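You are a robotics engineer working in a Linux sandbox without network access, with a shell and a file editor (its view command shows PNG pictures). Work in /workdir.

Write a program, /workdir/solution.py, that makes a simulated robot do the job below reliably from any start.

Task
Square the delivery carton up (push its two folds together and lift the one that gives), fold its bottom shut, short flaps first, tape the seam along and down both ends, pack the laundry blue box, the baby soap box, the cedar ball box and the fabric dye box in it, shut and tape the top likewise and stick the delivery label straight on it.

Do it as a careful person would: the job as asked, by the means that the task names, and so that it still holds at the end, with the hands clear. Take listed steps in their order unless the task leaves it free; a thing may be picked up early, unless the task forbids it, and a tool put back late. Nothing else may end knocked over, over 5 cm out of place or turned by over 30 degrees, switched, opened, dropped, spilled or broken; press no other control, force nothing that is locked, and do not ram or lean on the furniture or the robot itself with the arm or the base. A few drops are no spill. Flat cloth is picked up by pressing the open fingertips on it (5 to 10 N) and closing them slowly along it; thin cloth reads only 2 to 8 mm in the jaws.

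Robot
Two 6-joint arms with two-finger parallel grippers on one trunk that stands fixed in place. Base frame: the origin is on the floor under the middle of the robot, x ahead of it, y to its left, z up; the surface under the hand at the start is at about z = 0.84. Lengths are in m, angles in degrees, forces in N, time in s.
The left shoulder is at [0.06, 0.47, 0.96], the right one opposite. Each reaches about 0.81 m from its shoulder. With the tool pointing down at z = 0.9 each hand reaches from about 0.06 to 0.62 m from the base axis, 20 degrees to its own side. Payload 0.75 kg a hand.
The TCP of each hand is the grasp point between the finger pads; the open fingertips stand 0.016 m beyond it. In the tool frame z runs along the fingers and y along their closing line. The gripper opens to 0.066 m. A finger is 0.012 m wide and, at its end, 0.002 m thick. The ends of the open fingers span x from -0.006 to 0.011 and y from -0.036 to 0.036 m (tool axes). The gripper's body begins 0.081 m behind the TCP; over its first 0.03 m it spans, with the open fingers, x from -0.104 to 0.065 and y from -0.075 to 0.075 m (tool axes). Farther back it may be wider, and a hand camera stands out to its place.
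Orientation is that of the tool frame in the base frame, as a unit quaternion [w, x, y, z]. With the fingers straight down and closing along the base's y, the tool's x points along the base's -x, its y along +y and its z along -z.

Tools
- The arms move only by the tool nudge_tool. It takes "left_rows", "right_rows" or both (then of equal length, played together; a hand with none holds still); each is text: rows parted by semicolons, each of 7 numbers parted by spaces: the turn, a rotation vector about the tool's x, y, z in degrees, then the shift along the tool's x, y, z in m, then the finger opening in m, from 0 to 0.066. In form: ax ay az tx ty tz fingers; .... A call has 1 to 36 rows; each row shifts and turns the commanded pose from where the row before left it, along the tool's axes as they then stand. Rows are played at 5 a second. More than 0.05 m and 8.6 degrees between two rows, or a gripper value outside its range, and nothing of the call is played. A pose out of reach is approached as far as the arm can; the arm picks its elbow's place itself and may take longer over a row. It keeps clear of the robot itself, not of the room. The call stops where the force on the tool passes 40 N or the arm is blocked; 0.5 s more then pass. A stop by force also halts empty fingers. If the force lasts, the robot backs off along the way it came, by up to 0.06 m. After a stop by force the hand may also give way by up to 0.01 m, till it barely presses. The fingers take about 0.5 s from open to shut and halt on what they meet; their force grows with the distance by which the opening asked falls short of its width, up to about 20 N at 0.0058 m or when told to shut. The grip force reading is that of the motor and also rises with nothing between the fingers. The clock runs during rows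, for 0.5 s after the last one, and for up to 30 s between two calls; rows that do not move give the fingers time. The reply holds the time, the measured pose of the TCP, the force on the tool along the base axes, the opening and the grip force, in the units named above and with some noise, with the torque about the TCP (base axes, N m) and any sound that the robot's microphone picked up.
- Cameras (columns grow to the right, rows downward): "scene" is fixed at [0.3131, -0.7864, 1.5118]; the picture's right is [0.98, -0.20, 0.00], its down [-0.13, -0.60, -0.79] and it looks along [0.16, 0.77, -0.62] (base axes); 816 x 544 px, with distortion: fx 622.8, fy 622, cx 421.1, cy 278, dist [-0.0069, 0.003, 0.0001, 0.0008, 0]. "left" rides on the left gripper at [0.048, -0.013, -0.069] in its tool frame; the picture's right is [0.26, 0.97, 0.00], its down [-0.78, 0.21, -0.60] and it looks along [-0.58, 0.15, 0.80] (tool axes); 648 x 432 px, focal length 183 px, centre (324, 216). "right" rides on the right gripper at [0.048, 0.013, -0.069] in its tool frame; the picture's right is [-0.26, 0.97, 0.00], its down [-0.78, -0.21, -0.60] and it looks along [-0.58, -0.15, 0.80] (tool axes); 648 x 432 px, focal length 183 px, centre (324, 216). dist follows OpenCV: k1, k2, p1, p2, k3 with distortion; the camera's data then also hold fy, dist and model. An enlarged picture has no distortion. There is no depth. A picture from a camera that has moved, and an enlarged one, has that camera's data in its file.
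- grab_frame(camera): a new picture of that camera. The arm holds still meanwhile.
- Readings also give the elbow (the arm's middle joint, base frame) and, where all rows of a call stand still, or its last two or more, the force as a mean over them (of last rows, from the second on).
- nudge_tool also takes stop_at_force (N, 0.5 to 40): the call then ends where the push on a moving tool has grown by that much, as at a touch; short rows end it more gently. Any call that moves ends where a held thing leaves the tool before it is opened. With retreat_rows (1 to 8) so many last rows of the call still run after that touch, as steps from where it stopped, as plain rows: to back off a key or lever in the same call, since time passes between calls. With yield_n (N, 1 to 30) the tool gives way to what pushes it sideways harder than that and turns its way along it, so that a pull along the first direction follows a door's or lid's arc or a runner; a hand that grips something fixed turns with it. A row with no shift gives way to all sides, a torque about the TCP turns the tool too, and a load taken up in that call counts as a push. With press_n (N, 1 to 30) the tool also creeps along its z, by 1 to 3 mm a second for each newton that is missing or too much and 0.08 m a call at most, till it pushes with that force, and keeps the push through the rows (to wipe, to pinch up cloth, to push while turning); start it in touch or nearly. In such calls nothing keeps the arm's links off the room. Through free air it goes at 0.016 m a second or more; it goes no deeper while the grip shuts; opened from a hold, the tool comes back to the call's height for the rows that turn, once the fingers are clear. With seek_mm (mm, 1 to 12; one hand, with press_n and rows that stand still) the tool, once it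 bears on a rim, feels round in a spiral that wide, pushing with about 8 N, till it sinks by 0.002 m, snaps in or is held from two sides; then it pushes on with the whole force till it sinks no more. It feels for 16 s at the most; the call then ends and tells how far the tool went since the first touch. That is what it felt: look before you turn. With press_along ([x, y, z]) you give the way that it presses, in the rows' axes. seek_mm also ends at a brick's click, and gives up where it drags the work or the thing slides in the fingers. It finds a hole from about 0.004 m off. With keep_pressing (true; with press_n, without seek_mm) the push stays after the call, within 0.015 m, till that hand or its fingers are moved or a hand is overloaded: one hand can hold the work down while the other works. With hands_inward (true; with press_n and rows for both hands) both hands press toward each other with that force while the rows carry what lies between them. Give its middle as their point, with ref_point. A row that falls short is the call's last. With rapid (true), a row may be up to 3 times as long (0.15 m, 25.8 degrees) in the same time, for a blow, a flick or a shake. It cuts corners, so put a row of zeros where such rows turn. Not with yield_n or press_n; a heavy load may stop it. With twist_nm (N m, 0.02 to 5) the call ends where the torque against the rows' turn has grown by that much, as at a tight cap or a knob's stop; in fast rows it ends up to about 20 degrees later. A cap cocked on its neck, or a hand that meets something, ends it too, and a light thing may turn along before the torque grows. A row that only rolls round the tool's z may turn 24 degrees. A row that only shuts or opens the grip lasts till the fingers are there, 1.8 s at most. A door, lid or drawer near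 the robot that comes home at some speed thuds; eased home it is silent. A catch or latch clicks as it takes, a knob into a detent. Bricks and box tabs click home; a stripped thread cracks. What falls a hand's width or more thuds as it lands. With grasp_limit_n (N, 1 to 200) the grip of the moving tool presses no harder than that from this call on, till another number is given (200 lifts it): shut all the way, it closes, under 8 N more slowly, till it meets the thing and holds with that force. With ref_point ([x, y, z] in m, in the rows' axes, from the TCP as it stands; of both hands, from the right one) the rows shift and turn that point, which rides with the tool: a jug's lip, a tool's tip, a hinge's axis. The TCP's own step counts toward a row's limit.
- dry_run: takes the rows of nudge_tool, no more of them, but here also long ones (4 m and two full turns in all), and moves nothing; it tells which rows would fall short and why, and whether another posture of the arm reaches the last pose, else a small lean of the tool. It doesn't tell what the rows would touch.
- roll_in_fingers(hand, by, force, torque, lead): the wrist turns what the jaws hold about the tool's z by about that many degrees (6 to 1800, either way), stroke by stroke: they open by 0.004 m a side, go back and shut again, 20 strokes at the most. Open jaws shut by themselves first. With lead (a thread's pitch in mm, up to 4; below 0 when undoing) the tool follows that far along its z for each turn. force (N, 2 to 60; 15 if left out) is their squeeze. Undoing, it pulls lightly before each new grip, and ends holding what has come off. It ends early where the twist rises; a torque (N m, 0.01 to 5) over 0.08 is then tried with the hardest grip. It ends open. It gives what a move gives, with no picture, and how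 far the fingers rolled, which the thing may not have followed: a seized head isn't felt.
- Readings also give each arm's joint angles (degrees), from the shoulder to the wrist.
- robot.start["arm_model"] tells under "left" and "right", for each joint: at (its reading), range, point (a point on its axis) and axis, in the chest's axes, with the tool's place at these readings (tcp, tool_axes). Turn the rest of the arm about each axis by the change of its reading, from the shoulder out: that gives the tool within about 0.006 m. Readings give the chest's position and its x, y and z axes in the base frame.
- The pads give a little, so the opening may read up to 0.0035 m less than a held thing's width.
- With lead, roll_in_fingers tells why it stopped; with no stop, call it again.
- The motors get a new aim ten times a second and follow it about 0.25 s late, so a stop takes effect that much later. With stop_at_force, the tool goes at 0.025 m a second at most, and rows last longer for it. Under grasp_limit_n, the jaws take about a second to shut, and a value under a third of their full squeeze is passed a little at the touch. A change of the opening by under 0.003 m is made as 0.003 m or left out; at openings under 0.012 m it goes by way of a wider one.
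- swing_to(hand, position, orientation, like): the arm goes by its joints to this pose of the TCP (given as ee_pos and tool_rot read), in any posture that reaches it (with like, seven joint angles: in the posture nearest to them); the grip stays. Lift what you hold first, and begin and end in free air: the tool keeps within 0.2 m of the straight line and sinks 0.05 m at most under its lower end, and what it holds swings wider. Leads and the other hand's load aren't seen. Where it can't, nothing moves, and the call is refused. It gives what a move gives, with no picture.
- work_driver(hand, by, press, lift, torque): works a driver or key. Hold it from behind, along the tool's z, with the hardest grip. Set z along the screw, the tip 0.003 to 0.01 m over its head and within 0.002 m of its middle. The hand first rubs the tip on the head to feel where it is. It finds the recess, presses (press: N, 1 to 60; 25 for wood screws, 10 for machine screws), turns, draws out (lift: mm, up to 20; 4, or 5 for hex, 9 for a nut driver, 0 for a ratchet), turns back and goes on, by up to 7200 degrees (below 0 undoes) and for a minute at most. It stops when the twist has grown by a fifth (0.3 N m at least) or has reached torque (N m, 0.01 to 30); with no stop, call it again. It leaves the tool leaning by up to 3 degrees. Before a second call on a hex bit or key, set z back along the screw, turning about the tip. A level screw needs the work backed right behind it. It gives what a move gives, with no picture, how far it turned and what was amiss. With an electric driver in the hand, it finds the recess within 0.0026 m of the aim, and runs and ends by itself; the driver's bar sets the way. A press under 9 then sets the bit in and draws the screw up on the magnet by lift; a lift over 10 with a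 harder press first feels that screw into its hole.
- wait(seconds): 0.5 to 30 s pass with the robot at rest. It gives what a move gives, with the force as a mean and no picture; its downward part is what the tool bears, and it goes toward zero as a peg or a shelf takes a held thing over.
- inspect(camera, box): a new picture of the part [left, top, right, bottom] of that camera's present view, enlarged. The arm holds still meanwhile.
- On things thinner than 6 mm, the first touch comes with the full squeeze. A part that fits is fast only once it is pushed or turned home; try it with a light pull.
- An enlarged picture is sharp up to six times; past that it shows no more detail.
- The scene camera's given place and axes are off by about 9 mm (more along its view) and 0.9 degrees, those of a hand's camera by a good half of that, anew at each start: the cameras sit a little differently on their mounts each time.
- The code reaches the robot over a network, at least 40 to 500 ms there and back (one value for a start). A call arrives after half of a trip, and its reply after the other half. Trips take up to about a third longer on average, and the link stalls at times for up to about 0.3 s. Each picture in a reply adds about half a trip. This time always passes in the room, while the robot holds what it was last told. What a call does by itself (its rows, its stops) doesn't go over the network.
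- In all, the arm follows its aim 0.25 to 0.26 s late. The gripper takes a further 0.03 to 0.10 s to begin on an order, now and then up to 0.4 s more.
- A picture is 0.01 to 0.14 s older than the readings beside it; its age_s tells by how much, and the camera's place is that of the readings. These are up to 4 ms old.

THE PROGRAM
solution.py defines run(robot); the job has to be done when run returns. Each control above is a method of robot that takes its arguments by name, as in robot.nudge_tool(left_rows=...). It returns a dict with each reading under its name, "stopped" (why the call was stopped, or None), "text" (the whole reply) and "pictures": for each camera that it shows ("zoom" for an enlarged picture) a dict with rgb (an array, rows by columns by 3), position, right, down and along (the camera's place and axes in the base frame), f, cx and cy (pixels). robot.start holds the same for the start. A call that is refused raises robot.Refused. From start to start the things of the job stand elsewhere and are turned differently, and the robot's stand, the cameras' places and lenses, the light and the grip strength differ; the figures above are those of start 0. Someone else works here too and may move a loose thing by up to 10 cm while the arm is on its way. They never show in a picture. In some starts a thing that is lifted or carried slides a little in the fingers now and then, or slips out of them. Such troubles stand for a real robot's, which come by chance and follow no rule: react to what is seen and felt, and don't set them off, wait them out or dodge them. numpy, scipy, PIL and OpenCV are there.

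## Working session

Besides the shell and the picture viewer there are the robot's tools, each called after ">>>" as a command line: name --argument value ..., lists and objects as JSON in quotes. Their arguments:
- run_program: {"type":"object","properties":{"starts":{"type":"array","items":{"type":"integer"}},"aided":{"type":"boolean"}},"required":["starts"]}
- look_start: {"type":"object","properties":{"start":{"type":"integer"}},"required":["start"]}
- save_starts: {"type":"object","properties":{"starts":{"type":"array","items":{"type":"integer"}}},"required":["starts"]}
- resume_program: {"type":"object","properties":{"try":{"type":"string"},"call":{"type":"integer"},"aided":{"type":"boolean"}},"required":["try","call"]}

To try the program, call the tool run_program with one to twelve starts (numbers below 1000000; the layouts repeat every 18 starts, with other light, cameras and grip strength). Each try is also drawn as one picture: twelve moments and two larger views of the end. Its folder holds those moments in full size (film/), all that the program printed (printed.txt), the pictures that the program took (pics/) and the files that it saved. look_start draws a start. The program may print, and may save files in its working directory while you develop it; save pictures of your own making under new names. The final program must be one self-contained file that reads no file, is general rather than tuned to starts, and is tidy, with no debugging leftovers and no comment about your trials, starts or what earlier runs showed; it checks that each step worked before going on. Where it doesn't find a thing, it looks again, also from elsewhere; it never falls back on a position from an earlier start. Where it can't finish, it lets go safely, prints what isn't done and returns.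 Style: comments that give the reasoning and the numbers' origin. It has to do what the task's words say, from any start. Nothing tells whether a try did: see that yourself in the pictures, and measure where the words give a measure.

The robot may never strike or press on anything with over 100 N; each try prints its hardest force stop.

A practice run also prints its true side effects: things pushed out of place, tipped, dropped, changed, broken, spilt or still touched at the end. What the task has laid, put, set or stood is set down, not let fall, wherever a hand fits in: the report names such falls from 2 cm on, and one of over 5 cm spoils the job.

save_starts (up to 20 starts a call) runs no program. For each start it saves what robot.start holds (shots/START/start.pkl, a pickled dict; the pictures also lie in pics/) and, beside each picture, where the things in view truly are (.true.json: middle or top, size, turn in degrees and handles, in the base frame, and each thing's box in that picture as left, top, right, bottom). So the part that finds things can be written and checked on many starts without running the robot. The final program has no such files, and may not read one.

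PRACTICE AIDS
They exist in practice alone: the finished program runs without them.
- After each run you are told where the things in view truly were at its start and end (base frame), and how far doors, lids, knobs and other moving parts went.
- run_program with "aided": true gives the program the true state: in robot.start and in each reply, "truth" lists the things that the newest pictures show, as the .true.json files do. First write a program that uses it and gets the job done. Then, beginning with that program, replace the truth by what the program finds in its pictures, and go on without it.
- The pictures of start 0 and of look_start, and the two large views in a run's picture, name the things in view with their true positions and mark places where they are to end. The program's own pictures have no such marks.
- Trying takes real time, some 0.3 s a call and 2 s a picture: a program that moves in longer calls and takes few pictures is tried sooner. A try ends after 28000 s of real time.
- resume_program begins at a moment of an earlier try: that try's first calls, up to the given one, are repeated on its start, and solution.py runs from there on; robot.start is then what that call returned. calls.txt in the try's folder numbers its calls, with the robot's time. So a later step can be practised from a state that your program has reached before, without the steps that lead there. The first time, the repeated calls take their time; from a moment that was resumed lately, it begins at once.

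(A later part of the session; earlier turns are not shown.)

```bash
cd /workdir && cat src/z_job.py && cat src/h_look.py
```

```text
from q_label import *
# ---------------------------------------------------------------- the job


class Job(Looking, Squaring, Closing, Taping, Turning, Packing, Labelling):
    def __init__(self, robot):
        self.robot, self.rig = robot, Rig(robot)
        self.left, self.right = self.rig.arms
        self.held = {'left': (), 'right': ()}
        self.carton = self.gun_home = None
        self.alarms = []  # where, in the present step, something seemed to have been moved
        self.strips, self.in_one_piece = 0, False  # how often the present seam has been taped, and how the last time
        self.lane, self.steer = LANES[0], np.zeros(3)
        self.gun = Thing('tape gun', ['red', 'tape'], (0.306, 0.125, 0.058), GUN_BLOCKS, GUN_SHAPE, HANDLE)
        self.boxes = [Thing(name, [colour], size) for name, colour, size in GOODS]
        self.label, self.feeder = Thing('label', ['white'], LABEL), Thing('label feeder', ['dark'], FEEDER)
        self.boards = [board_named('tape gun board', 0.16), board_named('goods board', 0.22)]
        # Till the table has been surveyed, the hands keep 0.1 m above it, and clear of its far side.
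        self.room = np.array([PLATFORM, span((0.2, 1.1), (-0.9, 0.9), (0.7, TABLE + 0.1)),
                              span((0.68, 1.1), (-0.9, 0.9), (0.7, 1.3))])

    def work_place(self, upright):
        """Where both hands reach the standing carton best, between the two boards (from a search over the moves)."""
        right, left = self.boards[0].blocks()[..., 1].max(), self.boards[1].blocks()[..., 1].min()
        if upright:
            x = self.table_edge + 0.065
            y = min(max(-0.12 - 0.5 * (x - 0.335), right + 0.2), left - 0.145)
            return Pose((x, y, TABLE + LID), rot_z(np.interp(x, (0.335, 0.435), (134, 130))))
        # On its open flaps it tips easily, so it goes as far onto the table as the left hand can follow.
        x = max(0.375, min(self.table_edge + 0.095, 0.415), self.table_edge + 0.06)
        y = min(max(-0.155, right + 0.155), left - 0.15)
        return Pose((x, y, TABLE + HINGE[0] + FLAP), rot_z(np.interp(x, (0.39, 0.43), (121, 118))))

    def steps(self):
        """Per step: what it is, how it is done, how to tell that it is done, and whether the carton stands upright
        for it (None as long as it is too limp to be slid back to its place)."""
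        def bent(least, *walls):
            return lambda: self.carton.flaps[TOP, list(walls)].min() > least

        def packing(box, end, side):
            return f'pack the {box.name}', lambda: self.pack(box, end, side), lambda: not box.pose, True

        return [
            ('open the flat carton', self.square_up, lambda: self.carton.shear >= OPENED, None),
            ('square the carton up', self.square_up, lambda: not self.carton.lies, None),
            ('fold the short bottom flaps', self.fold_short_flaps, bent(55, LEFT, RIGHT), None),
            ('crease the short bottom flaps', self.crease_short_flaps, bent(CREASED, LEFT, RIGHT), None),
            ('fold the long bottom flaps', self.fold_long_flaps, bent(45, FAR, NEAR), False),
            ('tape the bottom', lambda: self.tape(self.boards[0].pose.p[1] - 0.16), self.is_taped, False),
            ('turn the carton over', lambda: self.turn_over(self.work_place(True)), self.is_turned, False),
            ('spread the long top flaps', self.spread_long_flaps, self.is_spread, True),
            *map(packing, self.boxes, (1, -1, 1, -1), (-1, -1, 1, 1)),
            ('fold the short top flaps', self.fold_short_flaps, bent(55, LEFT, RIGHT), True),
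            ('fold the long top flaps', self.fold_long_flaps_over_goods, bent(42, FAR, NEAR), True),
            ('tape the top', lambda: self.tape(self.gun_home.p[1]), self.is_taped, True),
            ('put the tape gun back', self.put_gun_back, self.is_gun_back, None),
            ('stick the label on', self.put_label, self.is_labelled, True),
        ]

    def square_up(self):
        if self.carton.shear < OPENED:
            self.open_tube()
        else:
            self.stand_tube(self.work_place(False))

    def achieve(self, goal, act, reached, upright):
        self.alarms = []
        for _ in range(6):
            if upright is not None and not any(arm.load for arm in self.rig.arms):
                place = self.work_place(upright)
                off = place.inv() * self.carton.pose
                if norm(off.p[:2]) > 0.015 or abs(heading(off.R[:, 0])) > 5:
                    self.attempt('slide the carton back', lambda: self.shift_carton(place))
            self.attempt(goal, act)
            if reached():
                return
            print(f'! {goal}: not yet')
        raise Trouble(f'six tries to {goal} failed')

    def attempt(self, goal, act):
        """Do something once, and see what has become of the carton."""
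        before = self.carton.copy()
        self.goes_through(goal, act)
        if not self.carton.lies:
            self.carton.come_to_rest()
        others = [before, lying(place_of(before), 2)] if before.lies else [before]
        if before.flaps[BOTTOM, NEAR] != self.carton.flaps[BOTTOM, NEAR]:
            others = []  # it has been turned over, and its outline does not tell which end is up
        if not self.goes_through('look at the carton', lambda: self.see_carton(*others)):
            self.see_carton(*others)

    def goes_through(self, goal, act):
        """Do something, and get clear if it goes wrong. Tells whether it ran to its end."""
        try:
            act()
            return True
        except (Trouble, self.robot.Refused) as trouble:
            print(f'! {goal}: {trouble}')
            self.troubled()
            self.recover()
            return False

    def recover(self):
        """Draw the hands back, look for what has slipped out of them, and lay the gun down for a fresh grip."""
        for _ in range(5):
            try:
                fallen = [thing for thing in (self.gun, *self.boxes) if thing.holder and thing.holder.has_lost_load()]
                for thing in fallen:
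                    self.let_go(thing)
                if self.gun.holder:
                    self.draw_back(self.right)  # the left hand holds the carton against the tape's pull till then
                self.draw_back(*[arm for arm in self.rig.arms if arm is not self.gun.holder])
                for thing in fallen:
                    self.find_gun() if thing is self.gun else self.account_for(thing)
                if self.gun.holder:
                    self.show_gun()
                    self.lay_gun(self.gun.pose.p[1])
                return
            except (Trouble, self.robot.Refused) as trouble:
                print(f'! get clear: {trouble}')
                self.troubled()
        raise Trouble('the hands cannot get clear')

    def draw_back(self, *arms):
        """Hands that push against each other give way together, or one would shove the carton off the table."""
        empty, ways = [arm for arm in arms if not len(self.held[arm.name])], {}
        for arm in empty:
            arm.load = None
        if empty:  # jaws that were told to shut may have halted on a box
            self.rig.move({arm: (arm.pose, max(arm.grip or min(arm.opening + PLAY, OPEN), 0.03)) for arm in empty})
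        for arm, back in itertools.product(arms, (0, 0.02, 0.05)):
            up = 0.13 if self.gun.holder is arm else 0.06  # far enough for the tape to tear off
            way = [arm.pose.ahead(-back / 2) + 0.01 * Z, arm.pose.ahead(-back) + up * Z]
            if any(np.abs(course[0] - arm.q).max() < 90 for course in arm.courses([arm.pose] + way, 1.0)):
                ways[arm] = way
        if ways:
            self.rig.move(ways, speed=0.04 if self.gun.holder else 0.08)

    def clear_away(self):
        """Put down what the hands still hold, and fold both arms up."""
        try:
            for box in self.boxes:
                if box.holder is self.left:
                    self.set_down(box, box.pose, OPEN)
                elif box.holder:
                    self.stow(box, 0, 1)
            if self.gun_home and not self.is_gun_back():
                self.put_gun_back()
        except (Trouble, self.robot.Refused) as trouble:
            print(f'Not everything is back in its place, because {trouble}.')
            self.recover()
        for arm in self.rig.arms:
            self.rest(arm)

    def troubled(self):
        pass


def run(robot):
    job = Job(robot)
    steps = job.steps()
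    try:
        job.survey()
        while steps:
            job.achieve(*steps[0])
            del steps[0]
    except Exception as trouble:  # whatever has gone wrong, the hands still have to let go
        print(f'Stopped, because {trouble}. Not done: {", ".join(step[0] for step in steps)}.')
    try:
        job.clear_away()
    except Exception as trouble:
        print(f'The arms are not folded up, because {trouble}.')
from f_calibrate import *
# ---------------------------------------------------------------- looking

PLATFORM = span((-0.3, 0.2), (-0.7, 0.7), (0.7, 0.833))  # what the arms stand on
WORK_AREA = vec(0.47, -0.1, TABLE)  # the middle of what both hands reach; the search for the carton starts here
CAMERA = vec(0.048, 0, -0.069)  # where a hand's camera rides, but for 13 mm to the side
IN_JAWS = vec(8, 1.5, 8, 1.5, 8, 1.5)  # how a held thing may sit off, in tool axes: the jaws fix it along their line
HELD_DOWN = vec(8, 8, 3, 2, 2, 2)  # how the carton may slide and tip under the hands
LYING_STILL = vec(15, 15, 0.5, 0.1, 0.1, 8)  # how far a thing on the table may be from its guess: mm and degrees


class Looking:
    def blocks(self, without=None):
        """Everything that stands in the room, as far as it is known."""
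        return np.concatenate([self.room, self.things(without)])

    def things(self, without=None, carried=False):
        known = [thing for thing in (self.carton, self.gun, self.label, self.feeder, *self.boards, *self.boxes)
                 if thing and thing.pose and thing is not without and (carried or not thing.holder)]
        return np.concatenate([np.zeros((0, 8, 3))] + [thing.blocks() for thing in known])

    def travel(self, arm, pose, grip=None, like=None):
        for tries_left in (2, 1, 0):
            try:
                if grip is not None and grip != arm.grip:
                    self.rig.move({arm: float(grip)})
                return travel(self.rig, arm, pose, self.blocks(), like, self.held[arm.name])
            except Stopped:
                if not tries_left:
                    raise

    def rest(self, arm):
        """Fold the arm up at its own side, out of the other one's way and of the scene camera's view."""
        q = vec(18 * arm.side, -45, 140, 0, 50, 0)
        self.travel(arm, arm.forward(q), None if arm.load else OPEN, q)

    def shot(self, camera):
        return View(self.rig.take(self.robot.grab_frame(camera=camera))['pictures'][camera], self.rig, camera)

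    def watch(self, arm, point, distance, swerve=0, dip=45):
        """Take a picture of a point from about that far, from the arm's own side or `swerve` degrees round."""
        other = self.rig.arms[arm is self.left]
        blocks = np.concatenate([self.blocks(), other.solid(other.q)])
        toward = heading(point - arm.shoulder) + swerve
        for more, steeper, round_ in itertools.product((0, 0.05, 0.1, 0.18), (0, -12, 12, -24), (0, -20, 20)):
            # The free part of the picture is centred 14 degrees off the fingers' direction.
            eye = Pose(point, aim(toward + round_, dip + steeper)).ahead(-distance - more)
            pose = eye * Pose(R=rot_y(14)) * Pose(-CAMERA)
            q = arm.posture(pose, vec(0, 0, 90, 0, 0, 0))
            if (q is not None and arm.stretch(pose) < REACH and abs(q[4]) > 10
                    and gap_to(arm, q, blocks, self.held[arm.name]) > 0.035):
                if norm(pose.p - arm.pose.p) > 0.015 or np.abs(q - arm.q).max() > 6 or arm.grip < OPEN:
                    self.travel(arm, pose, None if arm.load else OPEN, q)
                break
        return self.shot(arm.name)

    def find_flat_carton(self):
        """Find the flat carton, and calibrate the arms and the cameras on it."""
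        rig = self.rig
        for swerve in (0, 25, -25):
            views = [self.watch(arm, WORK_AREA, 0.42, swerve * arm.side, 50) for arm in rig.arms] + [self.shot('scene')]
            start = vec(WORK_AREA[0], WORK_AREA[1] + WIDE / 2, 0)
            motion = sweep_for(views, flat_blocks(start), ['tan'], 0.24, range(-24, 25, 8), step=0.012)[0]
            found = motion * on_table(start)
            place = vec(*found.p[:2], heading(found.R[:, 0]))
            self.carton = lying(found, 2)
            views = []
            for arm, other in (rig.arms, rig.arms[::-1]):
                self.rest(other)
                if arm is self.left:
                    self.rest(arm)
                    views.append(self.shot('scene'))
                for q in calibration_postures(arm, self.carton.pose.p, self.blocks()):
                    self.travel(arm, arm.forward(q), like=q)
                    views.append(self.shot(arm.name))
            place, agreement = calibrate(rig, views, place)
            rig.take({})
            for arm in rig.arms:
                arm.q_goal, arm.goal = arm.q, arm.pose
            self.carton = lying(on_table(place), 2)
            print('calibrated', place, np.round(agreement, 2))
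            if min(np.sort(agreement[1:10])[2], np.sort(agreement[10:])[2]) > 0.75:
                return views
        raise Trouble('the flat carton was not found')

    def fit_thing(self, thing, views, guess, spread=LYING_STILL, frame=Pose()):
        """The pose near a guess, both in the axes of `frame`, that agrees best with the views, and how well it does."""
        def pose(values):
            return nudged(values, guess.p) * guess

        values, agreement = fit(views, lambda values: (frame * pose(values))(thing.shape), np.zeros(6), spread,
                                thing.colours, self.things(thing, True), step=min(0.008, thing.size[1] / 10))
        return pose(values), agreement

    def support(self, point):
        """The height of the table, or of the board, under a point."""
        over = [board for board in self.boards if board.pose
                and (np.abs(board.pose.inv()(point)[:2]) < board.size[:2] / 2).all()]
        return TABLE + BOARD * bool(over)

    def search(self, thing, views, guess, reach, turns, enough=0.6):
        """Look for a thing up to `reach` from a guess on the table, and note its pose. Returns its agreement, or 0."""
        pose, agreement = self.fit_thing(thing, views, guess)
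        if agreement < enough + 0.2:
            for motion in sweep_for(views, guess(thing.shape), thing.colours, reach, turns, self.things(thing, True),
                                    min(0.008, thing.size[1] / 8))[:5]:
                pose, agreement = max((pose, agreement), self.fit_thing(thing, views, motion * guess),
                                      key=lambda pair: pair[1])
                if agreement > enough + 0.25:
                    break
        self.seen(thing, views, pose, agreement)
        if agreement > enough:
            thing.pose = pose
        return agreement * (agreement > enough)

    def survey(self):
        """Find everything on the table."""
        views = self.find_flat_carton()
        flat = self.carton.blocks()
        (near, right, _), (far, left, _) = flat.min((0, 1)), flat.max((0, 1))
        top = span((0, 1), (-1.5, 1.5), (-0.001, 0))[None]
        (self.table_edge, self.table_slant), _ = fit(
            [view for view in views if view.pose.p[0] > near], lambda values: on_table((values[0], 0, values[1]))(top),
            vec(near - 0.04, 0), vec(0.05, 1), ['white'], flat, (70, 25, 8, 4), step=0.02)
        corners = (self.table_edge, right - 0.35), (far + 0.1, left + 0.35)
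        if not any(self.find_things(views, corners, swerve) for swerve in (0, 30, -30)):
            raise Trouble('not all the things of the job were found')
        table = on_table((self.table_edge, 0, self.table_slant))(span((0, 0.8), (-0.9, 0.9), (-0.14, 0)))
        # The instruction sheet leans away behind the carton; the hands keep out of that wedge.
        sheet = Pose((far + 0.09, (left + right) / 2, TABLE), rot_y(30))(span((0, 0.2), (-0.25, 0.2), (0, 0.35)))
        self.room = np.array([PLATFORM, table, sheet])

    def find_things(self, views, corners, swerve):
        """Look closely where the views show the gun's and the goods' colours. Tells whether all things are found."""
        def find(thing, pictures, guess, reach, turns, enough=0.6):
            return thing.pose or self.search(thing, pictures, guess, reach, turns, enough)

        roll = spot(views, ['tape'], *corners, TABLE + 0.05, 0.1)
        goods = np.mean([spot(views, box.colours, *corners, TABLE + 0.035, 0.04) for box in self.boxes], 0)
        of_gun = [self.watch(self.right, roll - 0.07 * X, 0.3, swerve + more, dip) for more, dip in ((0, 75), (45, 60))]
        self.rest(self.right)
        of_goods = [self.watch(self.left, goods + 0.02 * X, 0.3, swerve + more, dip)
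                    for more, dip in ((30, 55), (-15, 70))]
        views += of_gun + of_goods
        scene, level = views[:1], TABLE + BOARD
        gun = Pose(vec(*(roll - ROLL)[:2], level + self.gun.size[2] / 2))
        found = [find(self.gun, of_gun, gun, 0.04, range(-40, 41, 10))]
        for box in self.boxes:
            guess = Pose(spot(of_goods, box.colours, *corners, level + box.size[2] / 2, 0.04))
            found.append(find(box, of_goods + scene, guess, 0.045, range(0, 180, 15)))
        # The label feeder stands behind the goods, and the label lies on it, 26 mm nearer than its middle.
        guess = Pose(spot(views, ['dark'], goods[:2] - (0, 0.15), goods[:2] + (0.3, 0.15), level + FEEDER[2] / 2, 0.1))
        found.append(find(self.feeder, of_goods + scene, guess, 0.05, range(-20, 21, 10), 0.35))
        guess = (self.feeder.pose or guess) * Pose((-0.026, 0, FEEDER[2] / 2))
        found.append(find(self.label, of_goods + scene, guess, 0.04, range(-10, 11, 5), 0.5))
        if self.label.pose:  # its outline is much clearer than the feeder's
            self.feeder.pose = self.label.pose * Pose((0.026, 0, -FEEDER[2] / 2))
        for board, middle, pair in zip(self.boards, (gun.p, goods + 0.09 * X), (of_gun, of_goods)):
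            found.append(find(board, pair + scene, Pose(vec(*middle[:2], level)), 0.06, range(-20, 21, 5), 0.4))
        return all(found)

    def see(self, thing, arm, distance=0.24, dip=65):
        """Find a thing that lies on the table anew; someone may have moved it by 0.1 m. Looks from three sides."""
        views, middle = [], thing.pose(thing.shape).mean((0, 1))
        for swerve, reach, enough in ((0, 0.02, 0.6), (35, 0.12, 0.6), (-35, 0.12, 0.45)):
            views.append(self.watch(arm, middle, distance + abs(swerve) / 400, swerve, dip))
            if self.search(thing, views[-2:], thing.pose, reach, range(-45, 46, 15), enough):
                return
        raise Trouble(f'the {thing.name} was not found')

    def stays(self, thing, arm, within=0.004, enough=0.62):
        """From where the hand is now, just before it takes a thing: is that still where it was seen?"""
        before = thing.pose
        found = self.search(thing, [self.shot(arm.name)], before, 0.01, (0,), enough)
        off = np.abs(thing.pose(thing.shape) - before(thing.shape)).max()
        return (found and off < within) or self.is_false_alarm(before)

    def is_false_alarm(self, place):
        """A near view may mislead. By the third alarm about one place, far views have twice found the thing there."""
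        self.alarms.append(place.p)
        return sum(norm(point - place.p) < 0.006 for point in self.alarms) > 2

    def shots(self, *cameras):
        return [self.shot(camera) for camera in cameras]

    def see_held(self, thing, views):
        """Measure how a thing sits in the jaws. It may have slid down between them, or swung about their line."""
        hand = thing.holder.pose
        spread = IN_JAWS * (1 if thing is self.gun else vec(1, 1, 1, 3, 1, 3))  # a box is held at the fingertips only
        down = unit((hand.R.T @ -Z) * (1, 0, 1))
        pose, agreement = thing.in_hand, 0
        for slide, swing in itertools.product((0, 0.015, 0.03), (0, 18, -18, 36, -36, 54, -54)):
            guess = (thing.in_hand + down * slide).turned(swing * Y, thing.pinch)
            found, score = self.fit_thing(thing, views, guess, spread, hand)
            if score > agreement + 0.08:
                pose, agreement = found, score
            if agreement > 0.65:
                break
        self.seen(thing, views, hand * pose, agreement)
        if agreement > 0.5:
            thing.in_hand = pose
            self.held[thing.holder.name] = pose(edge_points(thing.parts, 0.03))
        return agreement > 0.5

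    def fit_carton(self, views, guess, spread=LYING_STILL, limp=True):
        limp = limp and guess.shear > 5 and guess.flaps[BOTTOM].max() < 45  # it may shear, unless flat or taped
        place = place_of(guess) if guess.lies else guess.pose

        def model(values):
            pose = nudged(values[:6], place.p) * place
            return lying(pose, values[6]) if guess.lies else Carton(pose, values[6], [guess.flaps[BOTTOM], values[7:]])

        prior = np.r_[np.zeros(6), guess.shear, guess.flaps[TOP]]
        spread = np.r_[spread, 8 if limp else 0.3, [10] * 4]
        values, agreement = fit(views, lambda values: model(values).blocks(), prior, spread, guess.colours,
                                self.things(self.carton, True), (20, 10, 5, 3))
        return model(values), agreement

    def find_carton(self, views, guesses, enough, limp=True):
        """The carton that agrees best with the views, from guesses of which the likeliest comes first.

        If none agrees well enough where it is guessed, each is also tried up to 0.12 m and 30 degrees from there."""
        carton, agreement = guesses[0], 0
        for moved in (False, True):
            for guess in guesses if agreement < enough else ():
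                motions = (sweep_for(views, guess.blocks(), guess.colours, 0.12, range(-30, 31, 10))[:2] if moved
                           else [Pose()])
                for motion in motions:
                    shifted = Carton(motion * guess.pose, guess.shear, guess.flaps)
                    found, score = self.fit_carton(views, shifted, limp=limp)
                    if score > agreement + 0.04:
                        carton, agreement = found, score
        carton, agreement = self.fit_carton(views, carton, limp=limp)
        # Of two flaps that were pushed together, one may have stayed behind.
        differ = np.abs(guesses[-1].flaps - carton.flaps) > 20
        for wall in np.flatnonzero(differ[TOP] & ~differ[BOTTOM].any()):
            mixed = carton.copy()
            mixed.flaps[TOP, wall] = guesses[-1].flaps[TOP, wall]
            found, score = self.fit_carton(views, mixed, limp=limp)
            if score > agreement and self.evidence(views, found) > self.evidence(views, carton) + 20:
                carton, agreement = found, score
        self.seen_carton(views, carton, agreement)
        return carton, agreement

    def evidence(self, views, carton):
        """How many more points of the outline lie on an edge than not. Unlike in their share, hiding earns nothing."""
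        others = self.things(self.carton, True)
        outlines = [Outline(view, carton.blocks(), others).match(carton.colours, 3) for view in views]
        return sum(2 * (np.abs(outline.misses(outline.points)) < 1.5).sum() - len(outline.at) for outline in outlines)

    def short_flap_angle(self, views, wall):
        """A folded short flap is not on the carton's outline, but its edge shows bright against the dark inside."""
        carton, angles = self.carton, np.arange(56, 112)
        edge = [[(x, FLAP + beyond, 0) for x in np.linspace(-0.06, 0.06, 13)] for beyond in (-0.003, 0.003)]
        points = np.array([carton.flap(wall, angle)(edge) for angle in angles])
        contrast, in_the_way = 0, np.delete(carton.blocks(), (3 * RIGHT + 2, 3 * LEFT + 2), 0)
        for view in views:
            seen = view.sees(points.reshape(-1, 3), in_the_way).reshape(points.shape[:-1]).all(1)
            bright = np.log(view.sample(view.pixels(points)).mean(-1) + 20)
            contrast = contrast + (seen * np.clip(bright[:, 0] - bright[:, 1], -0.6, 0.6)).sum(1)
        return angles[gaussian_filter1d(contrast, 1.5).argmax()] if contrast.max() > 4 else carton.flaps[TOP, wall]

    def see_carton(self, *others):
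        """Draw both hands back, and find the carton's place and its folds from them. `others` is how else it may be."""
        newest = []
        for swerve in (0, 25, -25):
            middle, older = self.carton.blocks().mean((0, 1)), newest
            newest = [self.watch(arm, middle, 0.36, swerve, 45) for arm in self.rig.arms if not arm.load]
            newest.append(self.shot('scene'))
            views = older[:-1] + newest  # no older ones, which might show it before someone moved it
            carton, agreement = self.find_carton(views, [self.carton, *others], 0.72)
            if agreement > 0.6:
                self.carton = carton
                for wall in (RIGHT, LEFT):
                    if carton.flaps[TOP, wall] > 72 and carton.flaps[TOP, [FAR, NEAR]].max() < 25:
                        carton.flaps[TOP, wall] = self.short_flap_angle(views, wall)
                return
        raise Trouble('the carton was not found as it should be')

    def carton_stays(self):
        """From where the hands are now, just before they touch the carton: is it still where it was seen?"""
        # From so near, with the hands in the way, too few edges show to tell its shear; a corner may seem 10 mm off.
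        carton, agreement = self.find_carton(self.shots('left', 'right', 'scene'), [self.carton], 0.55, limp=False)
        off = np.abs(carton.blocks()[::3] - self.carton.blocks()[::3]).max()
        if agreement > 0.55 and off > 0.015 and not self.is_false_alarm(self.carton.pose):
            self.carton = carton
            raise Trouble('the carton has been moved')

    def track_carton(self):
        """While the left hand holds the carton's lid down: follow how it has slid or tipped. Returns the views."""
        views = self.shots('left', 'scene')
        carton, agreement = self.fit_carton(views, self.carton, HELD_DOWN)
        self.seen_carton(views, carton, agreement)
        if agreement < 0.4 and self.fit_carton(views[:1], self.carton, HELD_DOWN)[1] < 0.6:  # that hand sees best
            raise Trouble('the carton is no longer under the left hand')
        if agreement > 0.6:
            self.carton.pose = carton.pose
        self.steer = np.zeros(3)  # what the roller has been steered by so far is now in the carton's pose
        return views

    def carry(self, arm, thing, mass, pinch=TIP):
        """Note that the hand now holds the thing, at that z of the tool. The jaws have squared and centred it."""
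        seat = arm.pose.inv() * thing.pose
        seat = seat.turned(np.degrees(np.cross(seat.R[:, 1], Y)) * np.sign(seat.R[1, 1]), pinch * Z)
        thing.holder, thing.in_hand, thing.pinch = arm, seat - Y * seat(thing.handle)[1], pinch * Z
        arm.load = (mass, thing.in_hand.p, arm.opening)
        self.held[arm.name] = thing.in_hand(edge_points(thing.parts, 0.03))

    def let_go(self, thing):
        arm = thing.holder
        thing.pose, thing.holder = arm.pose * thing.in_hand, None
        arm.load, self.held[arm.name] = None, ()

    def set_down(self, thing, place, opening, like=None):
        """Lay a held thing on the table, as it has been seen to sit in the jaws."""
        rig, arm = self.rig, thing.holder
        low = place * thing.in_hand.inv()
        self.travel(arm, low + 0.09 * Z, like=like)
        rig.move({arm: low + 0.025 * Z}, speed=0.08)
        rig.settle(arm)
        rig.move({arm: low}, speed=0.03)
        self.let_go(thing)
        thing.pose = place
        rig.move({arm: [opening, low + 0.11 * Z]}, speed=0.08)

    def seen_carton(self, views, carton, agreement):
        pass

    def seen(self, thing, views, pose, agreement):
        pass
```

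```bash
cd /workdir && cat dev/job.py dev/drv.py && cat src/c_things.py && cat src/m_close.py
```

```text
"""dev: the real Job, with every look compared with the truth and logged"""
from rec import *
import builtins
_print=builtins.print
def _p(*a,**k):
    with open('log.txt','a') as f: _print(re.sub(r' +',' ',' '.join(map(str,a))).replace('[ ','['),file=f)
mm=lambda v,n=0:(np.asarray(v)*1000).round(n).astype(float if n else int)
def fake(T): return type('r',(),{'reply':{'truth':list(T.values())}})()
STEPS='survey open square short crease long tape turn spread pack1 pack2 pack3 pack4 short2 top tape2 home label end'.split()
class Dev(Job):
    real=True; table_slant=-.65; cheat=False; verbose=False
    def __init__(s,robot):
        Job.__init__(s,robot); s.T={}
    def refusals(s,robot): return open('log.txt').read().count('refused') if os.path.exists('log.txt') else 0
    def T_(s,views=()):
        T={}
        for v in views: T.update(v.truth)
        T.update(truth(s.rig)); return T
    def shot(s,c):
        v=Job.shot(s,c); s.T.update(v.truth); return v
    def troubled(s):
        import traceback; print('  at call',s.robot._n,' < '.join(f'{f.name}:{f.lineno}' for f in traceback.extract_tb(sys.exc_info()[2])[::-1]))
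        dump(s,'trouble_%03d.pkl'%s.robot._n,s.rig); s.troubles=getattr(s,'troubles',0)+1
        if s.troubles>s.patience: raise SystemError('enough')
    patience=6
    def find_flat_carton(s):
        V=Job.find_flat_carton(s)
        if s.T:
            t=tmodel(fake(s.T)); G=place_of(s.carton)*place_of(t).inv(); p=place_of(t).p; R=rot_z(heading(G.R[:,0]))
            s.rig.gauge=G=Pose(G(p)*(1,1,0)+p*Z-R@p,R)
            for v in V: v.truth={k:h._gauged(t,G) for k,t in v.truth.items()}
            print('gauge',mm(G(p)-p),round(heading(R[:,0]),1),[a.error.round(1).tolist() for a in s.rig.arms])
        s.log('cal',V); return V
    def log(s,tag,views,*more):
        os.makedirs('looks',exist_ok=True); dump((s,views,*more),'looks/%03d_%s.pkl'%(s.robot._n,tag.replace(' ','_')),s.rig)
    def true_pose(s,thing,views=()):
        T=s.T_(views); t=T.get({'tape gun':'red tape gun'}.get(thing.name,thing.name))
        if not t: return None,None
        if thing is s.gun and thing.holder:
            P=s.right.pose.inv(); c=P(t['centre']); u=unit(c-P(t['handles'][0])-.0165*Y); w=unit(np.cross(u,Y)); return s.right.pose*Pose(c,np.column_stack([u,np.cross(w,u),w])),t
        yaw=t['yaw']+(90 if thing.name[-4:] in('abel','eder','oard') else 0)
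        return Pose(vec(*t['centre'])+Z*BOARD/2*thing.name.endswith('board'),rot_z(yaw)),t
    def seen(s,thing,views,pose,agreement):
        P,t=s.true_pose(thing,views); o=[pose.p]
        if P and thing is s.gun and thing.holder:
            I=s.right.pose.inv(); piv=lambda p:'%.1f'%math.degrees(math.asin((I*p).R[2,0])); s.true_in_hand=I*P
            o=['roller err',mm(I(pose(ROLLER))-I(P(ROLLER))),'piv',piv(pose),'true',piv(P),mm((I*P).p)]
        elif P: o=['err',mm(pose.p-P.p,1),'yaw %.1f'%wrap(heading(pose.R[:,0])-heading(P.R[:,0]),180)]+(['tilt',t['tilt']] if t['tilt'] else [])
        print(f'[{s.robot._n}] see',thing.name.split()[-1 if thing.name[-1]!='x' else 0],'held'*bool(thing.holder),'%.2f'%agreement,*o)
        s.log(thing.name+'_held'*bool(thing.holder),views,thing,pose,P)
    def see_held(s,thing,cams):
        s.true_in_hand=None; ok=Job.see_held(s,thing,cams)
        if s.cheat and thing is s.gun and s.true_in_hand: thing.in_hand=s.true_in_hand
        return ok
    def nudge_box(s,box,shift,opening,pose,like,place):
        print('nudge',mm(shift),opening,'h%.0f d%.0f'%(heading(pose.R[:,2]),math.degrees(math.asin(-pose.R[2,2]))),'to',mm(place.p),round(heading(place.R[:,0]))); Job.nudge_box(s,box,shift,opening,pose,like,place)
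    def true_carton(s,views=()):
        T=s.T_(views)
        if not T: return None
        t=s.rig.tc=tmodel(fake(T),getattr(s.rig,'tc',None)); return t if t is None or t.lies else canon(t,s.carton.seam)
    def seen_carton(s,views,c,agreement):
        t=s.true_carton(views); d=lambda a:str(np.round(a).astype(int)).replace('  ',' ')
        print(f'[{s.robot._n}] see carton %.2f'%agreement,mm(c.pose.p),'s %.0f sh %.0f'%(c.seam,c.shear),d(c.flaps[1]),*(['err',mm(c.pose.p-t.pose.p,1),'%.1f %.1f'%(wrap(c.seam-t.seam),c.shear-t.shear),d(c.flaps[1]-t.flaps[1])] if t else []))
        s.log('carton',views,s.carton,c,t)
    def note(s,tag):
        t=s.true_carton() if s.verbose else None
        if t: print('  ',tag,f'n={s.robot._n}','dC',mm(t.pose.p-s.carton.pose.p),'ds %.0f sh %.0f'%(wrap(t.seam-s.carton.seam),t.shear),t.flaps[1].round().astype(int),*['%s%s op%.0f'%(a.name[0],mm(a.pose.p-a.goal.p),a.opening*1000) for a in s.rig.arms],*heard(s.rig))
    def look(s,tag):
        if not s.verbose or not s.T: return
        c=s.true_carton(); R=s.right; P,_=s.true_pose(s.gun); P=P or R.pose*s.gun.in_hand; Ci=s.carton.pose.inv()
        print('  ',*mm((tag[0],tag[1]-LID)),'dC',mm((Ci*c.pose).p),'ro',mm(c.pose.inv()(P(ROLLER))-LID*Z),'miss',mm(Ci.R@tag[3]),'st',mm(Ci.R@s.steer),'piv%.0f'%math.degrees(math.asin((R.pose.inv()*P).R[2,0])),*[x[7:] for x in heard(s.rig)])
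    def tl(s,tag):
        t=truth(s.rig).get('label'); Ci=s.carton.pose.inv()
        if s.verbose: print('  ',tag,t and (mm(Ci(t['centre'])-LID*Z),'yaw %.0f'%wrap(t['yaw']-90-s.carton.seam,180),t['tilt']),'tips',*[mm(Ci(a.pose.ahead(TIP).p)-LID*Z) for a in s.rig.arms],*heard(s.rig))
def go(robot,first='survey',last='end',src=None,**kw):
    """src: run folder whose state before step `first` is taken up"""
    import traceback; builtins.print=_p
    if src: j=undump(f'/workdir/runs/{src}/before_{first}.pkl',robot); j.rig.take(robot.start)
    else: j=Dev(robot)
    vars(j).update(kw); t=time.time(); j.rig.job=j
    for name in STEPS[STEPS.index(first):STEPS.index(last)+1]:
        dump(j,f'before_{name}.pkl',j.rig); print(f'== {name} call {robot._n} t={time.time()-t:.0f} made {robot._n-1-j.refusals(robot)}')
        try: j.survey() if name=='survey' else j.clear_away() if name=='end' else j.achieve(*j.steps()[STEPS.index(name)-1])
        except Trouble as e: print('TROUBLE',e,'call',robot._n); j.troubled(); _print('TROUBLE',name,e); return j
    if name!='end': dump(j,f'before_{STEPS[STEPS.index(name)+1]}.pkl',j.rig)
    print('== finished call',robot._n,'made',robot._n-1-j.refusals(robot)); return j
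def at_call(j,run,n):
    """put the arms of an undumped job where they were at that call"""
    for l in open(f'/workdir/runs/{run}/texts.txt'):
        if l.startswith(f'#{n} '):
            for a in j.rig.arms:
                g=eval(re.search(a.name+r'_joint angles: (\[.*?\])',l)[1]); a.read=vec(*g[:2],*g[3:])*a.signs; a.q=a.q_goal=a.read+a.error; a.pose=a.goal=a.forward(a.q); a.grip=a.opening=float(re.search(a.name+r'_opening: ([\d.]+)',l)[1])
def graft(robot,src,step):
    """take up the state of another run of the same start, wherever the arms are now"""
    builtins.print=_p
    j=undump(f'/workdir/runs/{src}/before_{step}.pkl',robot); j.rig.take(robot.start); j.rig.job=j
    for a in j.rig.arms: a.grip=a.opening; j.rig.adopt(a)
    return j
def cramp(j,box,target,rounds=4):
    """slide a box toward a target (offset from the label's near end), to practise freeing it"""
    L=j.left; goal=j.label.pose((-LABEL[0]/2,0,0))[:2]+target
    for _ in range(rounds):
        others=j.neighbours(box); outline=edge_points(box.parts,.01); outline=outline[outline[:,2]>0]; best=[]
        for shift,opening,starts,places in sorted(j.nudges(box),key=lambda n:norm(n[3][-1].p[:2]-goal)+(0 if n[1] else .012)):
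            if norm(places[-1].p[:2]-goal)>norm(box.pose.p[:2]-goal)-.008: break
            if min(distances(p(outline),others).min() for p in places)<.005: continue
            g,pose,like=j.roomiest(starts,shift,opening,others)
            if g>CRAMPED: best=(shift,opening,pose,like,places[-1]); break
        if not best: break
        j.nudge_box(box,*best); j.find_box(box)
    print('CRAMPED at',mm(box.pose.p[:2]-goal+target),'gap',mm(j.box_grip(box,box.pose)[0]))
def probe(j,tag=''):
    """true carton, and the pushing finger edges in the axes of the long flaps"""
    V=j.shots('left','right','scene'); t=j.true_carton(V); T=j.T_(V)
    o=[tag,mm(t.pose.p),'seam %.0f'%t.seam,'up',t.pose.R[:,2].round(2),t.flaps[1].round()]
    for a,w,e in((j.left,FAR,vec(.0155,-.035,-.008)),(j.right,NEAR,vec(.0155,0,-.008))): o+=[a.name[0],mm(t.flap(w,t.flaps[1,w]).inv()(a.pose(e))-FLAP*Y)]
    print(*o); return t
"""python3 dev/drv.py STEP [LAST] [RUN] [k=v...]: writes solution.py that resumes before STEP of the newest run that has it; prints the resume arguments"""
import sys,glob,os,re
A=[a for a in sys.argv[1:] if '=' not in a]; kw=''.join(', '+a for a in sys.argv[1:] if '=' in a)
step=A[0]; last=next((a for a in A[1:] if not a[0].isdigit()),'end'); run=next((a for a in A[1:] if a[0].isdigit()),'')
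src=''
if step!='survey':
    d=os.path.dirname(sorted(glob.glob(f'/workdir/runs/{run}*/before_{step}.pkl'))[-1]); src=os.path.basename(d)
    txt=open(d+('/log.txt' if os.path.exists(d+'/log.txt') else '/printed.txt')).read(); m=re.search(rf'== {step} call (\d+)',txt) or re.search(r'== finished call (\d+)',txt); ref=txt[:m.start()].count('refused')
    base=re.search(r'#base (\d+)',open(d+'/solution.py').read()); n=int(m[1])-1-ref+(int(base[1]) if base else 0)
    print(f'resume try={src} call={n}')
else: n=0
open('/workdir/solution.py','w').write(f"import sys; sys.path.insert(0,'/workdir/dev')  #base {n}\nfrom job import *\ndef run(robot): go(robot,{step!r},{last!r},src={src!r}{kw})\n")
from b_arm import *
# ---------------------------------------------------------------- the things

TABLE = 0.84
CARD = 0.0035
LONG, WIDE, FLAP = 0.22, 0.15, 0.076  # the carton inside, and the length of its flaps
HINGE = (0.0505, 0.0467)  # the long and the short flaps' creases, from the middle of the walls
END, LID = LONG / 2 + CARD, HINGE[0] + CARD / 2  # half the shut carton's length and height outside
BOTTOM, TOP = 0, 1
FAR, RIGHT, NEAR, LEFT = range(4)  # the walls, as the carton stands before the robot


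class Carton:
    """Four walls and eight flaps. Its axes: x along the seam, z from bottom to top, from the middle of the walls.

    Walls count round from the one that starts on the table. `shear` is 2 degrees flat and 90 square;
    a flap is at 0 in line with its wall and at 90 shut."""

    name, colours, holder = 'carton', ['card', 'tape'], None

    def __init__(self, pose, shear=2.0, flaps=None):
        self.pose, self.shear = pose, shear
        self.flaps = np.zeros((2, 4)) if flaps is None else np.array(flaps, float)

    def walls(self):
        """Per wall: the middle of its card, its direction, its outward normal and its length."""
        side = vec(-cosd(self.shear), sind(self.shear), 0) * WIDE
        corners = [LONG / 2 * X - side / 2, -LONG / 2 * X - side / 2, -LONG / 2 * X + side / 2, LONG / 2 * X + side / 2]
        for a, b in zip(corners, corners[1:] + corners[:1]):
            along = unit(b - a)
            out = vec(-along[1], along[0], 0)
            yield (a + b) / 2 + out * CARD / 2, along, out, norm(b - a)

    def blocks(self):
        """Per wall three blocks: the wall, its bottom flap and its top flap."""
        parts = []
        for i, (middle, along, out, length) in enumerate(self.walls()):
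            parts.append(block(middle, (length, CARD, 2 * HINGE[i % 2]), np.column_stack([along, out, Z])))
            for end, up in ((BOTTOM, -Z), (TOP, Z)):
                c, s = cosd(self.flaps[end, i]), sind(self.flaps[end, i])
                parts.append(block(middle + up * HINGE[i % 2] + (up * c - out * s) * FLAP / 2,
                                   (length - 2 * CARD, CARD, FLAP),
                                   np.column_stack([along, out * c + up * s, up * c - out * s])))
        return self.pose(np.array(parts))

    def flap(self, wall, angle):
        """The axes of an upper flap at that angle: along its crease, out to its edge, out of its outer face."""
        middle, along, out, _ = list(self.walls())[wall]
        c, s = cosd(angle), sind(angle)
        R = np.column_stack([along, Z * c - out * s, out * c + Z * s])
        return self.pose * Pose(middle + Z * HINGE[wall % 2], R)

    def copy(self):
        return Carton(self.pose, self.shear, self.flaps)

    def come_to_rest(self):
        """Stand level on the table again, after a hand has tipped it."""
        self.pose = Pose(self.pose.p, rot_z(self.seam))
        self.pose += Z * (TABLE - self.blocks()[..., 2].min())

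    def touch(self, wall, angle, along, radius, R, opening, face=1):
        """The tool's pose with the fingers just touching an upper flap, on its outer (1) or inner (-1) face."""
        flap = self.flap(wall, angle)
        pose = tip(flap((along, radius, 0)), R)
        points = (flap.inv() * pose)(finger_points(opening, 5))
        over = (np.abs(points[:, 0]) < (LONG, WIDE)[wall % 2] / 2 - CARD) & (np.abs(points[:, 1] - FLAP / 2) < FLAP / 2)
        return pose + flap.R[:, 2] * face * (CARD / 2 - (points[over, 2] * face).min())

    @property
    def lies(self):
        return abs(self.pose.R[2, 2]) < 0.5

    @property
    def seam(self):
        return heading(self.pose.R[:, 0])


LYING = np.column_stack([Y, Z, X])  # the lying carton's axes in those of its place


def lying(place, shear):
    """The carton lying on its long wall. `place` is the middle of that wall's underside; its x points to the top."""
    return Carton(place * Pose((0, -cosd(shear) * WIDE / 2, CARD + sind(shear) * WIDE / 2), LYING), shear)


def place_of(carton):
    return carton.pose * lying(Pose(), carton.shear).pose.inv()


# The tape gun's axes: x from the handle to the nose, y toward the roll, from the middle of its outline.
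ROLLER, ROLLER_RADIUS = vec(0.141, -0.0495, 0), 0.0125
ROLL, ROLL_RADIUS = vec(0.035, 0.0085, 0), 0.054
HANDLE, HANDLE_END = vec(-0.072, -0.0165, 0), vec(-0.153, -0.0165, 0)  # where it is held, and its rear end
GUN_BLOCKS = np.array([span((-0.153, -0.02), (-0.028, -0.005), (-0.015, 0.015)),
                       span((-0.019, 0.089), (-0.046, 0.063), (-0.03, 0.03)),
                       span((0.089, 0.154), (-0.062, -0.01), (-0.03, 0.03))])
# What shows red or orange of it: the handle, and the roll as a prism of 20 sides.
GUN_SHAPE = np.array([span((-0.153, -0.029), (-0.0275, -0.0055), (-0.015, 0.015))]
                     + [block(ROLL, (1.99 * ROLL_RADIUS, 0.315 * ROLL_RADIUS, 0.048), rot_z(angle))
                        for angle in range(0, 180, 18)])
BOARD = 0.011  # the boards' thickness
LABEL = vec(0.114, 0.076, 0.0004)
FEEDER = vec(0.118, 0.12, 0.075)
GOODS = (('laundry blue box', 'blue', (0.07, 0.042, 0.036)), ('baby soap box', 'pink', (0.08, 0.046, 0.034)),
         ('cedar ball box', 'green', (0.074, 0.044, 0.038)), ('fabric dye box', 'purple', (0.066, 0.04, 0.032)))


class Thing:
    """A rigid thing: a cuboid of that size with x along its length, unless its parts are given."""

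    def __init__(self, name, colours, size, parts=None, shape=None, handle=0 * X):
        self.name, self.colours, self.size, self.handle = name, colours, vec(*size), handle
        self.parts = block((0, 0, 0), size)[None] if parts is None else parts
        self.shape = self.parts if shape is None else shape  # the parts that have its colours
        self.pose = self.holder = self.in_hand = self.pinch = None

    def blocks(self):
        return (self.holder.pose * self.in_hand if self.holder else self.pose)(self.parts)


def board_named(name, width):
    """A board that things lie on. Its pose is that of its top, which alone is grey."""
    return Thing(name, ['grey'], (0.34, width, BOARD), block(-BOARD / 2 * Z, (0.34, width, BOARD))[None],
                 block((0, 0, 0), (0.34, width, 0.0004))[None])
from l_square import *
# ---------------------------------------------------------------- shutting an end


CREASED = 84  # short flaps that rest any higher jam the long ones
WRIST_LIMIT = 117  # the level right hand turns no farther left than this, beside the carton


def crease_force(bend):
    """A long crease takes about 7.5 N at 58 mm, once it is bent by 20 degrees; a short one two thirds of that."""
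    return 7.5 * min(max(bend / 20, 0), 1)


class Closing:
    """Folds the flaps of the end that faces up."""

    def fold_short_flaps(self):
        # Both flaps are pushed at once, so the forces cancel; two fingertips on each keep the open tube square.
        carton, rig = self.carton, self.rig
        taped = carton.flaps[BOTTOM, NEAR] > 45
        grip = {self.left: OPEN, self.right: 0.012 if taped else OPEN}

        def at(arm, angle):
            wall = LEFT if arm is self.left else RIGHT
            R = (aim(carton.seam - 180, np.interp(angle, (0, 90), (28, 37))) if arm is self.left
                 else aim(min(carton.seam, WRIST_LIMIT if taped else 180), np.interp(angle, (0, 90), (12, 42))))
            pose = carton.touch(wall, angle, 0, np.interp(angle, (30, 100), (0.058, 0.05)), R, grip[arm])
            return pose, -carton.flap(wall, angle).R[:, 2] * crease_force(angle) * 0.66

        for arm in (self.right, self.left):
            self.travel(arm, at(arm, -25)[0] + 0.02 * Z, grip[arm])
        self.carton_stays()
        rig.move({arm: [arm.pressing(*at(arm, angle)) for angle in sweep(-25, 104)] for arm in rig.arms}, speed=0.08)
        self.dwell()
        rig.move({arm: [at(arm, angle)[0] for angle in sweep(100, 35)] for arm in rig.arms}, speed=0.1)
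        rig.move({arm: arm.goal.ahead(-0.03) + 0.03 * Z for arm in rig.arms})
        carton.flaps[TOP, [LEFT, RIGHT]] = 66

    def dwell(self):
        """Card that is held bent for ten seconds keeps six tenths of the bend."""
        self.rig.take(self.robot.wait(seconds=10))

    def crease_short_flaps(self):
        for wall in (RIGHT, LEFT):
            bend = self.carton.flaps[TOP, wall]
            if bend <= CREASED:
                self.crease_short_flap(wall, 0.015 if bend < 72 else 0.011)

    def crease_short_flap(self, wall, opening):
        """Bend a short flap far into the empty carton, so that it stays shut by itself.

        The right fingers go down astride the wall and close: the forces stay within the hand."""
        carton, rig, right = self.carton, self.rig, self.right
        side = 1 if wall == LEFT else -1
        down = tip(carton.pose((side * (END - 0.006), -0.012, HINGE[1] - 0.023)), aim(carton.seam - 90, 80))
        self.travel(right, tip(down.ahead(TIP).p + 0.08 * Z, aim(carton.seam - 90, 72)), OPEN)
        rig.settle(right)
        rig.move({right: [down, opening]}, speed=0.06, hold=1)
        self.dwell()
        rig.move({right: [OPEN, tip(down.ahead(TIP).p + 0.08 * Z, aim(carton.seam - 90, 72))]}, speed=0.08)
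        carton.flaps[TOP, wall] = 89

    def long_flap(self, arm, angle, along, begin=None):
        """Where a hand is when it has pushed its long flap to that angle; with `begin`, leaning into the push."""
        carton = self.carton
        if arm is self.left:
            # The fingers are turned toward the flap by more than they taper, so that their tip is what touches.
            wall, R = FAR, aim(carton.seam - 204, np.interp(angle, (20, 90), (18, 31)))
            pose = carton.touch(FAR, angle, -along, np.interp(angle, (50, 90), (0.06, 0.064)), R, 0)
        else:
            wall, R = NEAR, aim(carton.seam - 90, np.interp(angle, (-50, 0, 90), (22, 40, 55)))
            # Both fingers stay on the flap, one on each side of the left hand's push, or the carton would turn.
            pose = carton.touch(NEAR, angle, min(along, 0.064), np.interp(angle, (30, 90), (0.06, 0.05)), R, OPEN)
        if begin is None:
            return pose
        return arm.pressing(pose, -carton.flap(wall, angle).R[:, 2] * crease_force(angle - begin))

    def long_flap_place(self, begin):
        """How far left of the middle the long flaps are pushed: as little as the left arm's reach allows."""
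        return next((along for along in (0.03, 0.045, 0.06, 0.072) if self.left.stretch(
            self.long_flap(self.left, min(begin - 15, 0), along)) < REACH), 0.085)

    def fold_long_flaps(self):
        carton, rig, left, right = self.carton, self.rig, self.left, self.right
        if carton.flaps[TOP, [LEFT, RIGHT]].min() <= CREASED:
            return self.crease_short_flaps()
        along = self.long_flap_place(0)

        def push(start, end):
            rig.move({arm: [self.long_flap(arm, angle, along, 0) for angle in sweep(start, end)] for arm in rig.arms},
                     speed=0.06)

        for arm, grip in ((right, OPEN), (left, 0)):
            self.travel(arm, self.long_flap(arm, -18, along) + 0.02 * Z, grip)
        self.carton_stays()
        rig.move({arm: self.long_flap(arm, -18, along) for arm in rig.arms})
        rig.settle(*rig.arms)
        push(-18, 36)
        # A long flap that meets a short one's edge stops at about 7 degrees, and the hand would push the carton away.
        jammed, carton.flaps[TOP, [FAR, NEAR]] = carton.copy(), 36
        seen, agreement = self.find_carton(self.shots('left', 'right', 'scene'), [carton, jammed], 0.55)
        if agreement > 0.55 and seen.flaps[TOP, [FAR, NEAR]].min() < 14:
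            self.carton.flaps[TOP] = 15, 78, 15, 78
            raise Trouble('a short flap jams the long ones')
        push(42, 92)
        self.release_long_flaps({left: along, right: along})

    def release_long_flaps(self, along):
        carton, rig = self.carton, self.rig
        self.dwell()
        rig.move({arm: [self.long_flap(arm, angle, along[arm]) for angle in sweep(85, 30)] for arm in rig.arms},
                 speed=0.1)
        rig.move({arm: arm.goal.ahead(-0.04) + 0.02 * Z for arm in rig.arms})
        carton.flaps[TOP] = 54, 90, 54, 90

    def wedge(self, height):
        return tip(self.carton.pose((0, 0.028, HINGE[1] + height)), aim(self.carton.seam - 90, 82))

    def hold_short_flaps(self):
        """The right jaws spread between the edges of the short flaps and take them down.

        The edges catch on the tapering fingers and press the jaws together like a toggle. The jaws yield step by step,
        so that it does not snap through. Their opening tells how far up the fingers the edges sit."""
        carton, rig, right = self.carton, self.rig, self.right
        self.travel(right, self.wedge(FLAP * cosd(carton.flaps[TOP, [LEFT, RIGHT]].min()) + 0.03), 0.03)
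        self.carton_stays()
        rig.settle(right)
        rig.move({right: [self.wedge(0.017), OPEN]}, speed=0.06, hold=1)
        depth, grip = 0.014, OPEN
        for _ in range(10):
            rig.move({right: (self.wedge(-depth), grip)}, speed=0.04)
            caught = np.interp((LONG + CARD - right.opening) / 2 - FLAP, FINGER[:, 3], TIP - FINGER[:, 0])
            lack = (right.pose.p - self.wedge(-caught).p)[2]
            self.note(f'wedge {depth:.4f} {caught:.4f} {lack:.4f}')
            if lack < 0.001:
                break
            depth, grip = depth + min(lack, 0.004), min(grip, right.opening + 0.004)
        if lack > 0.006:
            raise Trouble('the short flaps do not go down')
        carton.flaps[TOP, [LEFT, RIGHT]] = 90

    def fold_long_flaps_over_goods(self):
        """Over the goods the short flaps cannot be bent far enough to stay shut, and standing up they would jam the
        long ones. So the right hand holds them, and the carton, while the left one folds the far flap over them.
        Then the left hand holds that down while the right one folds the near flap."""
        carton, rig, left, right = self.carton, self.rig, self.left, self.right
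        far, near = carton.flaps[TOP, [FAR, NEAR]]
        along = self.long_flap_place(far)
        if near < 10:
            self.hold_short_flaps()
        self.travel(left, self.long_flap(left, far - 16, along) + 0.01 * Z, 0)
        rig.settle(left)
        rig.move({left: [self.long_flap(left, angle, along, far) for angle in sweep(far - 16, 90)]}, speed=0.06)
        rig.move({left: left.pressing(self.long_flap(left, 90, along), -21 * Z)}, speed=0.04)
        if left.pose.p[2] > self.long_flap(left, 90, along).p[2] + 0.015:
            raise Trouble('the far flap does not go down')
        carton.flaps[TOP, FAR] = 54  # as it will spring back
        if near < 10:
            rig.move({right: [0.03, self.wedge(0.09)]}, speed=0.08)
        way = [self.long_flap(right, angle, along - 0.03, near) for angle in sweep(near - 16, 92)]
        self.travel(right, way[0], OPEN, right.start_for(way))
        rig.settle(right)
        rig.move({right: way}, speed=0.06)
        self.release_long_flaps({left: along, right: along - 0.03})
```

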